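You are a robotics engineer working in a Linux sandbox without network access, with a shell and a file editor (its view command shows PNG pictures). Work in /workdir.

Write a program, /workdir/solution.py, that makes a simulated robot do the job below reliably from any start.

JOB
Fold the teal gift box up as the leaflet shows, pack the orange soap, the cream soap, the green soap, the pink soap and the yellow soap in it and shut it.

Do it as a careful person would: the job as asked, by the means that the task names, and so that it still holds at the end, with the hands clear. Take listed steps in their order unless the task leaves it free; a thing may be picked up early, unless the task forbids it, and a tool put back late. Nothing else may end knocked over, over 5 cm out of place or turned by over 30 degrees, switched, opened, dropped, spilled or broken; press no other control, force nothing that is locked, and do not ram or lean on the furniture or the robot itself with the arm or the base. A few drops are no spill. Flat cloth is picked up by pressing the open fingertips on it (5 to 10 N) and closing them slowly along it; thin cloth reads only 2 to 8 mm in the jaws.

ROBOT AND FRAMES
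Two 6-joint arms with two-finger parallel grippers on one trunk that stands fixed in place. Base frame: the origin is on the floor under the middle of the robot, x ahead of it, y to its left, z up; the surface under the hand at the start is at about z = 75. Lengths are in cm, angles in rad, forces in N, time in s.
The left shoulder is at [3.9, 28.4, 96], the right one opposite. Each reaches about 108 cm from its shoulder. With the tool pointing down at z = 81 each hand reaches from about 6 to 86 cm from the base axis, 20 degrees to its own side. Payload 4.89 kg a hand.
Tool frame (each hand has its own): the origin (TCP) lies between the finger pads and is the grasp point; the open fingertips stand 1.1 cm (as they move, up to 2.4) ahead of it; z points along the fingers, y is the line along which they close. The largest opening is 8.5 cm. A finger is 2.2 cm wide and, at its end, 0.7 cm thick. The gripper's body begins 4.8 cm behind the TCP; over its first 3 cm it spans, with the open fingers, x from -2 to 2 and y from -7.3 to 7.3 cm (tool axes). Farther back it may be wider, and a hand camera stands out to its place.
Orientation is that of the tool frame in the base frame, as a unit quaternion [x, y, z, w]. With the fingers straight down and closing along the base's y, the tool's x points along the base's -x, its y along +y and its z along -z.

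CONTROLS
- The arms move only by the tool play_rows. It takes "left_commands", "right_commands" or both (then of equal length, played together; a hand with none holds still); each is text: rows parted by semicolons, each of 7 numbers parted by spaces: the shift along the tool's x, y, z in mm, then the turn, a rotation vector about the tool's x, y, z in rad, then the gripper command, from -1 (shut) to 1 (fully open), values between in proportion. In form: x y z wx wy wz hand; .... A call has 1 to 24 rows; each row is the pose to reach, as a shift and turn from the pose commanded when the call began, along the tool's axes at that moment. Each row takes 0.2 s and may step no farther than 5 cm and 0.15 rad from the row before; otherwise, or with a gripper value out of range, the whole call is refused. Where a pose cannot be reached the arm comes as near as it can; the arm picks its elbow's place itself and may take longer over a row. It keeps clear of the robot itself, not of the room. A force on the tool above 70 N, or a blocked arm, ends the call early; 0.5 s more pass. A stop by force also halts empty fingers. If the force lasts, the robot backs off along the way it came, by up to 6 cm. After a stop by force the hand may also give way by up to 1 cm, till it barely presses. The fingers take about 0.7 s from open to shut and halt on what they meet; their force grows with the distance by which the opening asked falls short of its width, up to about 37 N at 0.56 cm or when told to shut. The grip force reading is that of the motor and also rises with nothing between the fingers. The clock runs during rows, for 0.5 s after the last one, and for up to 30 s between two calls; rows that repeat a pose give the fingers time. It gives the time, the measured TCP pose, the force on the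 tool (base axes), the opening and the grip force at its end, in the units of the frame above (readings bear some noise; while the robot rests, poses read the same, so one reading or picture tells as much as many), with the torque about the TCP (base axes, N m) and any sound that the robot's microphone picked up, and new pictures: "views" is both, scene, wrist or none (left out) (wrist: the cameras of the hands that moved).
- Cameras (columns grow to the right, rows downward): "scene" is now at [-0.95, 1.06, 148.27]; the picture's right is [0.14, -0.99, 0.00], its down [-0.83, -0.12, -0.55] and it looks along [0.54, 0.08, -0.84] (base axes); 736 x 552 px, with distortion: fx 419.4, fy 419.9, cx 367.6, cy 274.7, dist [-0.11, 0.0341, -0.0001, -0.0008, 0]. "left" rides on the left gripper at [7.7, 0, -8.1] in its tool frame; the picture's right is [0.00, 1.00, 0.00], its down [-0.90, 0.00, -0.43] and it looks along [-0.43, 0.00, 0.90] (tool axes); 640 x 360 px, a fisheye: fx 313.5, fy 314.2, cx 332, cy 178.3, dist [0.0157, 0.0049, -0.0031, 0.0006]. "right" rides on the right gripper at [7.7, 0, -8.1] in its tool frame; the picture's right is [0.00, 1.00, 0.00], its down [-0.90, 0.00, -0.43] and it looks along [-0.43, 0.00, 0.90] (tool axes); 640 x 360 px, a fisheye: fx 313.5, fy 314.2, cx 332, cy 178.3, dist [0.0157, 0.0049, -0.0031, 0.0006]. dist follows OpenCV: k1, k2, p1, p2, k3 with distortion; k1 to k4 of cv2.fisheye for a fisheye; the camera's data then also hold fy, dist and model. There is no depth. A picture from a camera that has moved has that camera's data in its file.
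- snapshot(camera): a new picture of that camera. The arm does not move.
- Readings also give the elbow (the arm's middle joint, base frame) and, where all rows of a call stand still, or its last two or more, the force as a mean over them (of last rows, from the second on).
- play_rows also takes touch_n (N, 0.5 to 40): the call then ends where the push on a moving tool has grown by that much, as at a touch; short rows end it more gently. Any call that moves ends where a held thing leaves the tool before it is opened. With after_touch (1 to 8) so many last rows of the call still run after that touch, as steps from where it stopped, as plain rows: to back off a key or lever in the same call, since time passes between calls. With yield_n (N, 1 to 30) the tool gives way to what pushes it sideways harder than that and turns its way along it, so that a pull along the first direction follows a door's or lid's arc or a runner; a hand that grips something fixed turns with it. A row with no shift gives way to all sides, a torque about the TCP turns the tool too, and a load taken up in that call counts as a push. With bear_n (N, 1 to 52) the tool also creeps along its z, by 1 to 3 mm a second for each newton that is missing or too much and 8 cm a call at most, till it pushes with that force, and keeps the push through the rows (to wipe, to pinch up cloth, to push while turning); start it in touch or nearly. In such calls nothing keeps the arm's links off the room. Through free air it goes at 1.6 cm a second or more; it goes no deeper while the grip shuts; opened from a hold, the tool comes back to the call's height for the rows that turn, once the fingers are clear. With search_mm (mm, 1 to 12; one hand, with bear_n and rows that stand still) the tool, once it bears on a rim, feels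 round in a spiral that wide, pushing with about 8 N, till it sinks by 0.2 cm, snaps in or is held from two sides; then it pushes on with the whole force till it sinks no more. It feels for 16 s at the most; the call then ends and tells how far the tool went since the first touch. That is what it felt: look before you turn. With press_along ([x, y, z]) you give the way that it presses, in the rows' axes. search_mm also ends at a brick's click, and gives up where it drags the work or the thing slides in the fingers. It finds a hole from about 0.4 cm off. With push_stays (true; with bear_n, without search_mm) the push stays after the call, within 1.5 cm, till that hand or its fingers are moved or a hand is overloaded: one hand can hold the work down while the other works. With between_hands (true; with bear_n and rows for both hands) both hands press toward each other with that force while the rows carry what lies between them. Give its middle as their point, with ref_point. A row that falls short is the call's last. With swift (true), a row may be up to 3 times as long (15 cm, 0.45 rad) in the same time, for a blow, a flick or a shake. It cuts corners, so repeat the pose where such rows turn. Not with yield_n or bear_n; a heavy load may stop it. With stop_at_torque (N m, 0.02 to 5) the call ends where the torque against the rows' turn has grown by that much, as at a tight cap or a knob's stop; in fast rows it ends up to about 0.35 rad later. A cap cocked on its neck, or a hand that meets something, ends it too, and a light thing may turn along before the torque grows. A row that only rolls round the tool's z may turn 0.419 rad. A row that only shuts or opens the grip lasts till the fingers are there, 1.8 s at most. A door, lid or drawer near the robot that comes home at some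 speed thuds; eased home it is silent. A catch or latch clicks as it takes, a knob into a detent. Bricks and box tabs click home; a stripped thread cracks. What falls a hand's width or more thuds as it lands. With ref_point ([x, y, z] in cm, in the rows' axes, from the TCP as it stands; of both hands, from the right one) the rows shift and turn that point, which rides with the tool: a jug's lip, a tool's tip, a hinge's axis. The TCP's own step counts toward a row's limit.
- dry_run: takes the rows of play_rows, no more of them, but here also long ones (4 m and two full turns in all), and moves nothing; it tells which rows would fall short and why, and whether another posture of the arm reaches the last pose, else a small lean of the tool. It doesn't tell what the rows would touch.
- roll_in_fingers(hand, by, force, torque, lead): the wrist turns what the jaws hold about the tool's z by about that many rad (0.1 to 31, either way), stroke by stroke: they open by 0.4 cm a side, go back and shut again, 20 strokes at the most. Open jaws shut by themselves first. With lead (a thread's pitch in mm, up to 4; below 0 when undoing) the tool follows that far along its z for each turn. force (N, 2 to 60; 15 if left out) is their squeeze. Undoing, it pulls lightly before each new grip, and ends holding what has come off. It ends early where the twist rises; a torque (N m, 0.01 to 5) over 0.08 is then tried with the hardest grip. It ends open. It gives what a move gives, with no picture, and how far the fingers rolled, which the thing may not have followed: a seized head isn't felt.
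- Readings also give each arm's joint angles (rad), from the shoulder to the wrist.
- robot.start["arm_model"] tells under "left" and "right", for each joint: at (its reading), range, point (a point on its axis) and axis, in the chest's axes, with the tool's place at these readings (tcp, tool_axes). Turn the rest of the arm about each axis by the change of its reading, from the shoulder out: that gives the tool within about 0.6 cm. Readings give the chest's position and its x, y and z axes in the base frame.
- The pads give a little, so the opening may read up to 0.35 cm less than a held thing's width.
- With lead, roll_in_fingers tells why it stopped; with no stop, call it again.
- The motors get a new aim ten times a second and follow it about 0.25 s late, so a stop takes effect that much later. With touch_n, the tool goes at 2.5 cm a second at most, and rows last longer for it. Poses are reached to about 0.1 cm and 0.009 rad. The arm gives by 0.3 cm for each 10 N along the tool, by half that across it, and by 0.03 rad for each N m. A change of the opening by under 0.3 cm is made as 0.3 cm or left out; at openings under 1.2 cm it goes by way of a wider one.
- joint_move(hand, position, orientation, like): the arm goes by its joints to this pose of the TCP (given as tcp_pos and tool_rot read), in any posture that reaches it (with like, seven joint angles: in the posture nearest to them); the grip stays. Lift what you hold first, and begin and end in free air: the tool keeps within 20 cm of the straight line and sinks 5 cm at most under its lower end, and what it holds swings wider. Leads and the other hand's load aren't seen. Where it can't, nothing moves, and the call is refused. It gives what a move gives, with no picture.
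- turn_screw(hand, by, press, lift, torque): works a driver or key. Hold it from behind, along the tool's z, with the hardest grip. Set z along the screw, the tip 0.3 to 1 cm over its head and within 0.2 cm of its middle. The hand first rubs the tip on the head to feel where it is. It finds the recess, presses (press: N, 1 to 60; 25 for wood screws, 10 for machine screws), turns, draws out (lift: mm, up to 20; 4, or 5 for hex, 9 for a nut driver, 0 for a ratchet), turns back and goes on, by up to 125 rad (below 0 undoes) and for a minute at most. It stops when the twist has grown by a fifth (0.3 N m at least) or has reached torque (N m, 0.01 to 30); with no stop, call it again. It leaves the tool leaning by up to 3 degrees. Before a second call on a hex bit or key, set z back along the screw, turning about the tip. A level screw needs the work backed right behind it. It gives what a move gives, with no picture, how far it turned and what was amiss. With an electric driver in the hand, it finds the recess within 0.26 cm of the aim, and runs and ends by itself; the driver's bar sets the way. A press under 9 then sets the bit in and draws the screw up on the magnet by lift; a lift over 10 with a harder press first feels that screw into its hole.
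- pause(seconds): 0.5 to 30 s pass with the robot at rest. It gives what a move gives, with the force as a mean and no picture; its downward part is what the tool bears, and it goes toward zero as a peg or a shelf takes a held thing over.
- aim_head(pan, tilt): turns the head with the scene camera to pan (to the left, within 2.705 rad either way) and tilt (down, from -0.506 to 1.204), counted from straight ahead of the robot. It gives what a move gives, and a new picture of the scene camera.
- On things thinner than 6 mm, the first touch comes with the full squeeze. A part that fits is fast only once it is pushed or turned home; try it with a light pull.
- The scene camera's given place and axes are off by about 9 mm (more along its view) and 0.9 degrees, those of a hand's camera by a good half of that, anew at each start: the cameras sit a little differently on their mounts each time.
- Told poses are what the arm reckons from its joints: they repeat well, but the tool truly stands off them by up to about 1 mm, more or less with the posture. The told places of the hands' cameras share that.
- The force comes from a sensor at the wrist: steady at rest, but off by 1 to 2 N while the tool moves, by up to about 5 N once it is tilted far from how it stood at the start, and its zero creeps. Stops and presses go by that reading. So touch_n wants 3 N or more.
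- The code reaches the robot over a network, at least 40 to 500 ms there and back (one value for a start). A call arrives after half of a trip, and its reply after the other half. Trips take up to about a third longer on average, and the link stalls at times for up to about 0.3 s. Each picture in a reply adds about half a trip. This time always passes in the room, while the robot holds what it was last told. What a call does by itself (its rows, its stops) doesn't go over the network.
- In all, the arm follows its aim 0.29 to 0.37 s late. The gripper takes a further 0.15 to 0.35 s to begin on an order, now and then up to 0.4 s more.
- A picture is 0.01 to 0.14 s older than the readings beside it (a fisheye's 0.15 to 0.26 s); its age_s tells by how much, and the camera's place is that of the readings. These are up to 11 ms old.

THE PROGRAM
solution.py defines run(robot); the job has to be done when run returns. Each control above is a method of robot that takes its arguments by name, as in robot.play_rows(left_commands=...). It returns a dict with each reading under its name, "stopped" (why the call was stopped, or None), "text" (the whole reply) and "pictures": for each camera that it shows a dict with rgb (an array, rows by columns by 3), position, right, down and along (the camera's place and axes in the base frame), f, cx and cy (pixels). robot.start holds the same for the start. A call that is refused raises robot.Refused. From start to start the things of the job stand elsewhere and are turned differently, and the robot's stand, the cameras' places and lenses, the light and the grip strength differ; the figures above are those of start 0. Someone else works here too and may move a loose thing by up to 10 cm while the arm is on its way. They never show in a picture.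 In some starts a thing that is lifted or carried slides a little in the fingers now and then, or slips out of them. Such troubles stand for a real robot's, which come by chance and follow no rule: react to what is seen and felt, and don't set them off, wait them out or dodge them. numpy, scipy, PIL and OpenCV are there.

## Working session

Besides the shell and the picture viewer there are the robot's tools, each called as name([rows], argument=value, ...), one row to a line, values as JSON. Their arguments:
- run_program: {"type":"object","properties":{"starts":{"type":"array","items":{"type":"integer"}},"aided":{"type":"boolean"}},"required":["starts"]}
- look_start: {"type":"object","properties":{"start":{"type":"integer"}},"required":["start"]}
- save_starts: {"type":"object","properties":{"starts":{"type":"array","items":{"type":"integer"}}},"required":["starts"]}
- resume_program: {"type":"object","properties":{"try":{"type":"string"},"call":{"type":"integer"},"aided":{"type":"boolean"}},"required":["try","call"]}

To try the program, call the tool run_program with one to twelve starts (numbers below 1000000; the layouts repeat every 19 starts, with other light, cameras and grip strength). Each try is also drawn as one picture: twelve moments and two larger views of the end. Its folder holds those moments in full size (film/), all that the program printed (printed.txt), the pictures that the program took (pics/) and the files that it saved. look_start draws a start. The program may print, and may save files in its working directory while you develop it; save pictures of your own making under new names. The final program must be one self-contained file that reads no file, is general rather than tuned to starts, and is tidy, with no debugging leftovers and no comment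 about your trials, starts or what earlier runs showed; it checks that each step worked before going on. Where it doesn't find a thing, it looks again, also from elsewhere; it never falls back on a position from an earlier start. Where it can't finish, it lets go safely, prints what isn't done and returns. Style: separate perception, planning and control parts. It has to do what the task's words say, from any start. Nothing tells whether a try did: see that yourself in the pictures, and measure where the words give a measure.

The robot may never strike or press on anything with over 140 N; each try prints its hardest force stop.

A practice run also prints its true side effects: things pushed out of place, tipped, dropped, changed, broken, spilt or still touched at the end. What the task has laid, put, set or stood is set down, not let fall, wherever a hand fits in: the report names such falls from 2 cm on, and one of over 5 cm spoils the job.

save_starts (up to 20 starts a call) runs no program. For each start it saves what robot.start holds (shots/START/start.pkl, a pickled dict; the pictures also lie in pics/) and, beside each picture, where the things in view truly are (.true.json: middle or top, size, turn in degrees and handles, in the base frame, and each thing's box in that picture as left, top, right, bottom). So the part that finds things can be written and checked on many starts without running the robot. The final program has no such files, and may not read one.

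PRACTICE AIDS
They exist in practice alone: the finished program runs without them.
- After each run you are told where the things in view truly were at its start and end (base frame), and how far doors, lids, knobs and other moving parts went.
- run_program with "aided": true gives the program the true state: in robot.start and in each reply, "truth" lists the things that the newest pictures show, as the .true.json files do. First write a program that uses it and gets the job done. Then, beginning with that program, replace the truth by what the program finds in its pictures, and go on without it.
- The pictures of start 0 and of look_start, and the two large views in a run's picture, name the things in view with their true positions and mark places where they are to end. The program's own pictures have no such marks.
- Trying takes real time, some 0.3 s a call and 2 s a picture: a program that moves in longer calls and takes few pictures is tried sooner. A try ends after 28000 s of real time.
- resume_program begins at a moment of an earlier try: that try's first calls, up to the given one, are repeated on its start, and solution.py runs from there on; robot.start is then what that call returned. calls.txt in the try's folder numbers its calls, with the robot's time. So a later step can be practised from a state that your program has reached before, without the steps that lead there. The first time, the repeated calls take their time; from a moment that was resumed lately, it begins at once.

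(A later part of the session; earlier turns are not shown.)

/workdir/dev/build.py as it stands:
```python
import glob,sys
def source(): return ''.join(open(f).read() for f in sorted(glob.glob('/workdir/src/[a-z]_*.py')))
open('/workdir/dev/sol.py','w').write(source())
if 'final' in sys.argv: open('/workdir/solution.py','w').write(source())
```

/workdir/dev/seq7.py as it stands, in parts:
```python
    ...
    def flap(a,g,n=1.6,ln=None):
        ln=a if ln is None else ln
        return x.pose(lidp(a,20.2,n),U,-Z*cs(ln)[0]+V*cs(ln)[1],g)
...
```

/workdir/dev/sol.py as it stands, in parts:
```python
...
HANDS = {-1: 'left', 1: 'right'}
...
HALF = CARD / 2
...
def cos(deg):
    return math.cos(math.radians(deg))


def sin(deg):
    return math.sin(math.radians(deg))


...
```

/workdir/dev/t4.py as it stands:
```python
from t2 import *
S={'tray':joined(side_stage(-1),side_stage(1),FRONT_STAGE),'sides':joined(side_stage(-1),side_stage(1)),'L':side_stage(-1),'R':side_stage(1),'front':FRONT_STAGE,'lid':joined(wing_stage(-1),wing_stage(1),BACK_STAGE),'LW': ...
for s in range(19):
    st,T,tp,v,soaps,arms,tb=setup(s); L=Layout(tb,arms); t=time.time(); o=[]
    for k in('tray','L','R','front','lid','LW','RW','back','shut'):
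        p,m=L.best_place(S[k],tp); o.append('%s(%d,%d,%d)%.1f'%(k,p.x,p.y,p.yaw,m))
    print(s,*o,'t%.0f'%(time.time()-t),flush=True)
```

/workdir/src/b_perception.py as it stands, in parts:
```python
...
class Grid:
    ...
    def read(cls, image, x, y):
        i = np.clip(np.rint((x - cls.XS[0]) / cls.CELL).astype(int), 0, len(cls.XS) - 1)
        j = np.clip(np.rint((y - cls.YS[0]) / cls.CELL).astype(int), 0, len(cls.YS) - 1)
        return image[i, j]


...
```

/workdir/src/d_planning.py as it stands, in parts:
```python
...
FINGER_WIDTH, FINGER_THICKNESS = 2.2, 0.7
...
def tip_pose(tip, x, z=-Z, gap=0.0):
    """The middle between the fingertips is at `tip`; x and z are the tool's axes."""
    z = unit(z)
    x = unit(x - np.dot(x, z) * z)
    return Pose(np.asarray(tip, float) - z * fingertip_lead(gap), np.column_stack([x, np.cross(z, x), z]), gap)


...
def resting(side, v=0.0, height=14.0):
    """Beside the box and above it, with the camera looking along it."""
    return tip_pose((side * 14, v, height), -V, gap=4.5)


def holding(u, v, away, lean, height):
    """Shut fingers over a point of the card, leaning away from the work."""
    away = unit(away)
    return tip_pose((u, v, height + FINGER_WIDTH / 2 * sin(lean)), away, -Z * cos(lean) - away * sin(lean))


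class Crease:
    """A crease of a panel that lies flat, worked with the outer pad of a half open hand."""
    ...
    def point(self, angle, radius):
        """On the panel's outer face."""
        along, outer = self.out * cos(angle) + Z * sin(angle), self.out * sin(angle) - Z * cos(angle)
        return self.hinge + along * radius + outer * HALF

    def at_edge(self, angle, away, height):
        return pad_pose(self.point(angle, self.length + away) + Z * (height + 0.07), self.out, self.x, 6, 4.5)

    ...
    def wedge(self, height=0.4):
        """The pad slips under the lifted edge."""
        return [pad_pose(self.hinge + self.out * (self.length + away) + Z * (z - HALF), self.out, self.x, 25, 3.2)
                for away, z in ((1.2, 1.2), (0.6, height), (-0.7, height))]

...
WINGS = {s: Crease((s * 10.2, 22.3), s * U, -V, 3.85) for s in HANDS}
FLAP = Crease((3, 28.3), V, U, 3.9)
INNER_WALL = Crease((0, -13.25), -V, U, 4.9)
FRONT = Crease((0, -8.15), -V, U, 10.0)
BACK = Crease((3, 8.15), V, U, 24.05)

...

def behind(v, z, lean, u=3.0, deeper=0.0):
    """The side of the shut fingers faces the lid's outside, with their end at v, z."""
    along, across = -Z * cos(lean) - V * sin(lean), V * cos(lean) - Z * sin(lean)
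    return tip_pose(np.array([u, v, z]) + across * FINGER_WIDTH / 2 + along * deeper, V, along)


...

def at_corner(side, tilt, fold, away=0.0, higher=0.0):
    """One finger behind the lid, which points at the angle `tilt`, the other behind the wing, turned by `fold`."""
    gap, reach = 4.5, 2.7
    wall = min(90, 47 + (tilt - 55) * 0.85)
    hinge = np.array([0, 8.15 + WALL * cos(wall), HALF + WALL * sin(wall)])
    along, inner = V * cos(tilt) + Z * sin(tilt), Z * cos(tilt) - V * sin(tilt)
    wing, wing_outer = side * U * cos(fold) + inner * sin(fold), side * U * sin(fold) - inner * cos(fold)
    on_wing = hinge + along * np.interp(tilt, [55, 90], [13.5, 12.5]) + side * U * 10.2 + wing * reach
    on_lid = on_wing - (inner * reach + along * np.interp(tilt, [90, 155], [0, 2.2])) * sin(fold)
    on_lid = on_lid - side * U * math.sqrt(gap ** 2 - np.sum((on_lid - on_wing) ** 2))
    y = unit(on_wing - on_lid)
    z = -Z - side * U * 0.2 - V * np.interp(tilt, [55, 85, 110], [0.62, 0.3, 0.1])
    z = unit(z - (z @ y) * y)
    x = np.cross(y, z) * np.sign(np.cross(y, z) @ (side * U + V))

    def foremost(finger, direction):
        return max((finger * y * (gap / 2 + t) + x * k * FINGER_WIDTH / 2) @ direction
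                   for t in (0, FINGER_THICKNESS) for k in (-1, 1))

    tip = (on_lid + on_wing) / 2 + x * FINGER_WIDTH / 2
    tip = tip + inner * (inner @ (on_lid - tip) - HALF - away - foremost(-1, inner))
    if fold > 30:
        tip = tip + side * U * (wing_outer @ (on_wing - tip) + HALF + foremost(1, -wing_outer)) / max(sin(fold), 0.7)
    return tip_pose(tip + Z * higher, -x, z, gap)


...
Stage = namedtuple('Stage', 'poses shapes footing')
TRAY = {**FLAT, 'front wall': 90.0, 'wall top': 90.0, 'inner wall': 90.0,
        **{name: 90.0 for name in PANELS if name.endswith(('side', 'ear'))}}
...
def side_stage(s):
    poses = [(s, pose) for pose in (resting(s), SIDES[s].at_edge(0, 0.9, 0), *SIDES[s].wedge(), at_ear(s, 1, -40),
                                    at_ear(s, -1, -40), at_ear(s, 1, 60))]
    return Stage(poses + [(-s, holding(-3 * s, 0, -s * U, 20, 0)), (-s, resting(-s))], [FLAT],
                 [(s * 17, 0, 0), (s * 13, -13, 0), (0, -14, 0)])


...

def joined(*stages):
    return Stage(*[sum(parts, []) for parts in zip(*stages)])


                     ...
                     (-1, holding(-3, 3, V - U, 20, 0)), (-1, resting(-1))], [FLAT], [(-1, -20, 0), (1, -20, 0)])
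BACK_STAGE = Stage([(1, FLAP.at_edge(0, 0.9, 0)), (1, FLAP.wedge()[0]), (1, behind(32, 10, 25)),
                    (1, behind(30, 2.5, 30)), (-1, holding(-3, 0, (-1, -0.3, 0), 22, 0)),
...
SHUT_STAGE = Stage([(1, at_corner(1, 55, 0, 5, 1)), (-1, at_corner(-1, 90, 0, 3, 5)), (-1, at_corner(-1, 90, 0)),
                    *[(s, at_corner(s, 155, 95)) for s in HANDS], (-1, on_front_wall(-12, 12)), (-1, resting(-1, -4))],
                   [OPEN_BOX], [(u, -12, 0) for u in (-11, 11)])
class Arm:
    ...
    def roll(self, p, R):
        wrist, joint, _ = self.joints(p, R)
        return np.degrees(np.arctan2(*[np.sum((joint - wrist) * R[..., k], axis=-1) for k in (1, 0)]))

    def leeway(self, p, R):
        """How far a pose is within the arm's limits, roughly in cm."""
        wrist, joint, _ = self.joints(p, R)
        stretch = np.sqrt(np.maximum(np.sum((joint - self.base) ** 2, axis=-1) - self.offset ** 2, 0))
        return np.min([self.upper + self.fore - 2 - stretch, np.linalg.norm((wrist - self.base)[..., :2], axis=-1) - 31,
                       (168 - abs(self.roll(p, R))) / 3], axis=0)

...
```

```bash
cd /workdir/src; python3 - <<'E'
s=open('d_planning.py').read()
s=s.replace("""        return np.min([self.upper + self.fore - 2 - stretch, np.linalg.norm((wrist - self.base)[..., :2], axis=-1) - 31,
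                       (168 - abs(self.roll(p, R))) / 3], axis=0)""","""        over_trunk = np.maximum(wrist[..., 2] - self.base[2] - 7, 0) / 2
        return np.min([self.upper + self.fore - 1 - stretch, (172 - abs(self.roll(p, R))) / 3,
                       np.linalg.norm((wrist - self.base)[..., :2], axis=-1) - 27 + over_trunk,
                       wrist[..., 0] - self.base[0] - 9.5 + over_trunk], axis=0)""")
s=s.replace("FLAP = Crease((3, 28.3), V, U, 3.9)","FLAPS = {s: Crease((s * 3, 28.3), V, s * U, 3.9) for s in HANDS}")
s=s.replace("BACK = Crease((3, 8.15), V, U, 24.05)","BACKS = {s: Crease((s * 3, 8.15), V, s * U, 24.05) for s in HANDS}")
a=s.index("def behind(v, z"); b=s.index("def at_corner")
s=s[:a]+'''def behind(side, v, z, lean, deeper=0.0):
    """The side of the shut fingers faces the lid's outside, with their end at v, z."""
    along, across = -Z * cos(lean) - V * sin(lean), V * cos(lean) - Z * sin(lean)
    twist = 25 if side < 0 else 0
    tip = np.array([side * 3, v, z]) + across * (FINGER_WIDTH / 2 * cos(twist) + FINGER_THICKNESS * sin(twist))
    return tip_pose(tip + along * deeper, across * cos(twist) + side * U * sin(twist), along)


def behind_back(side, angle, radius, lean, deeper=0.0):
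    return behind(side, *BACKS[side].point(angle, radius)[1:], lean, deeper)


def raising_back(side, start):
    """Raise the back wall upright; on the last part the fingers go down to the wall itself."""
    low = [behind_back(side, a, 20.2, 30, min(2.5, (a - 3) / 3)) for a in np.arange(start, 56, 4.0)]
    return low + [behind_back(side, a, np.interp(a, [60, 88], [17.5, 7]), 30) for a in np.linspace(60, 92, 10)]


def tilting_lid(side, start, end):
    """Raise the back wall by the lid, and bend the lid forward till it points at the angle `end`."""
    low = [behind_back(side, a, np.interp(a, [45, 85], [20.2, 16]), 20, np.interp(a, [45, 70], [2.5, 0]))
           for a in np.linspace(start, 85, 10)]
    return low + [behind(side, 8.15 + 10 * cos(a) + HALF * sin(a), 5 + 10 * sin(a) - HALF * cos(a),
                         np.interp(a, [90, 130], [20, 15])) for a in np.linspace(95, end, 4)]


def on_front_wall(side, v, z):
    """Half open fingers that stand on the front wall: they hold the tray and guide the flap."""
    return tip_pose((side * 3, v, z), -V, -Z * cos(8) + V * sin(8), 5.0)


'''+s[b:]
s=s.replace("[(s * 17, 0, 0), (s * 13, -13, 0), (0, -14, 0)])","[(s * 17, 0, 0), (-10, -8, 0), (10, -8, 0)])")
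a=s.index("BACK_STAGE = "); b=s.index("SHUT_STAGE")
s=s[:a]+s[b:]
s=s.replace("def joined(",'''def back_stage(s):
    poses = [(s, pose) for pose in (FLAPS[s].at_edge(0, 0.9, 0), FLAPS[s].wedge()[0], behind(s, 31, 10, 25),
                                    behind(s, 30, 1.0, 30), *raising_back(s, 12)[::10], holding(s * 3, 22, s * U, 20, 0))]
    poses += [(-s, pose) for pose in (holding(-3 * s, 0, (-s, -0.3, 0), 22, 0), holding(-4 * s, 20, -s * U - V, 25, 0),
                                      on_front_wall(-s, -7.9, 5), resting(-s, -2))]
    return Stage(poses, [TRAY], [(3 * s, 34, 0), (-10, -8, 0), (10, -8, 0)])


def joined(''')
s=s.replace("(-1, on_front_wall(-12, 12)), (-1, resting(-1, -4))]","(-1, on_front_wall(-1, -12, 6)), (-1, resting(-1, -4))]")
open('d_planning.py','w').write(s)
E
cd ../dev; python3 build.py; sed -i "s/'lid':joined(wing_stage(-1),wing_stage(1),BACK_STAGE)/'lidL':joined(wing_stage(-1),wing_stage(1),back_stage(-1))/; s/'back':BACK_STAGE/'bL':back_stage(-1),'bR':back_stage(1)/; s/for k in('tray','L','R','front','lid','LW','RW','back','shut')/for k in('tray','L','front','lidL','bL','bR','shut')/" t4.py; python3 t4.py
```

```text
0 tray(48,18,-105)1.7 L(45,16,-95)2.9 front(52,15,-95)3.0 lidL(42,7,-90)-0.3 bL(39,18,-110)2.5 bR(34,12,-90)1.2 shut(40,12,-90)3.3 t5
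1 tray(52,9,-70)3.0 L(49,6,-90)3.4 front(52,6,-85)3.0 lidL(40,0,-80)1.5 bL(40,3,-90)2.3 bR(37,9,-90)0.0 shut(45,3,-90)3.5 t5
2 tray(48,18,-75)1.4 L(43,16,-95)2.1 front(51,19,-80)2.5 lidL(36,9,-85)1.5 bL(36,15,-95)2.5 bR(33,18,-90)-1.1 shut(40,16,-95)3.0 t4
3 tray(46,15,-75)0.2 L(46,13,-75)2.1 front(49,15,-80)2.6 lidL(28,13,-90)0.0 bL(33,19,-105)2.5 bR(31,4,-70)0.0 shut(37,13,-90)3.5 t5
4 tray(52,6,-90)1.6 L(47,5,-92)5.0 front(52,3,-90)3.0 lidL(39,0,-90)0.3 bL(40,6,-100)1.3 bR(39,4,-90)1.4 shut(47,5,-92)1.5 t5
5 tray(52,21,-90)3.0 L(52,21,-90)3.5 front(52,21,-90)3.0 lidL(46,10,-85)1.8 bL(43,12,-90)3.4 bR(42,22,-120)0.5 shut(46,13,-100)2.9 t5
6 tray(49,18,-75)3.2 L(48,16,-90)3.0 front(51,16,-90)3.6 lidL(36,12,-85)2.0 bL(37,13,-90)3.0 bR(33,18,-90)-1.2 shut(40,15,-95)3.0 t5
7 tray(46,1,-70)1.0 L(40,1,-90)3.6 front(48,3,-75)1.5 lidL(33,-4,-85)0.2 bL(31,-1,-90)2.0 bR(33,9,-90)4.1 shut(45,3,-90)3.5 t4
8 tray(49,19,-80)2.6 L(46,18,-90)3.0 front(51,19,-90)3.6 lidL(34,15,-90)1.5 bL(39,13,-90)3.0 bR(33,18,-90)-1.4 shut(40,16,-95)3.0 t5
9 tray(48,10,-75)0.4 L(42,10,-90)2.3 front(49,13,-85)2.0 lidL(33,3,-85)0.6 bL(33,12,-100)2.5 bR(33,12,-90)2.4 shut(38,15,-92)3.5 t5
10 tray(48,18,-75)-1.5 L(45,18,-80)0.2 front(51,19,-90)1.5 lidL(37,9,-80)-2.8 bL(40,13,-90)-1.0 bR(42,25,-120)-0.5 shut(48,16,-105)3.0 t6
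11 tray(51,25,-95)2.7 L(46,24,-90)3.5 front(51,21,-90)3.6 lidL(42,16,-90)1.4 bL(45,18,-95)2.9 bR(33,18,-90)-1.2 shut(40,16,-95)3.0 t5
12 tray(52,21,-80)2.1 L(49,19,-90)3.2 front(53,17,-109)2.5 lidL(40,12,-85)1.5 bL(45,15,-90)3.1 bR(42,24,-120)0.0 shut(48,22,-110)3.5 t4
13 tray(49,18,-70)2.7 L(45,15,-90)3.4 front(51,18,-90)3.2 lidL(36,10,-80)1.6 bL(37,15,-90)3.6 bR(33,18,-90)-1.1 shut(40,12,-90)3.0 t3
14 tray(51,6,-80)3.0 L(42,9,-90)3.0 front(51,12,-90)3.0 lidL(34,3,-90)1.4 bL(37,1,-90)3.6 bR(34,12,-90)1.2 shut(40,10,-90)4.0 t5
15 tray(46,21,-90)-0.9 L(37,27,-110)1.8 front(51,24,-95)3.1 lidL(33,18,-90)-1.0 bL(40,18,-95)1.3 bR(33,18,-90)-1.4 shut(45,22,-104)2.4 t5
16 tray(48,19,-75)1.7 L(45,19,-90)2.4 front(51,19,-90)3.5 lidL(34,13,-85)1.4 bL(34,16,-91)2.7 bR(30,9,-75)-0.0 shut(37,15,-90)3.5 t4
17 tray(48,18,-80)1.0 L(45,19,-90)2.2 front(51,19,-90)3.4 lidL(33,13,-90)0.5 bL(37,21,-110)3.2 bR(31,12,-85)0.9 shut(39,15,-90)3.2 t3
18 tray(45,18,-75)-1.7 L(42,15,-85)-1.1 front(48,18,-80)1.0 lidL(30,12,-85)-2.4 bL(33,21,-105)0.0 bR(33,15,-90)0.5 shut(39,15,-90)3.0 t5
```

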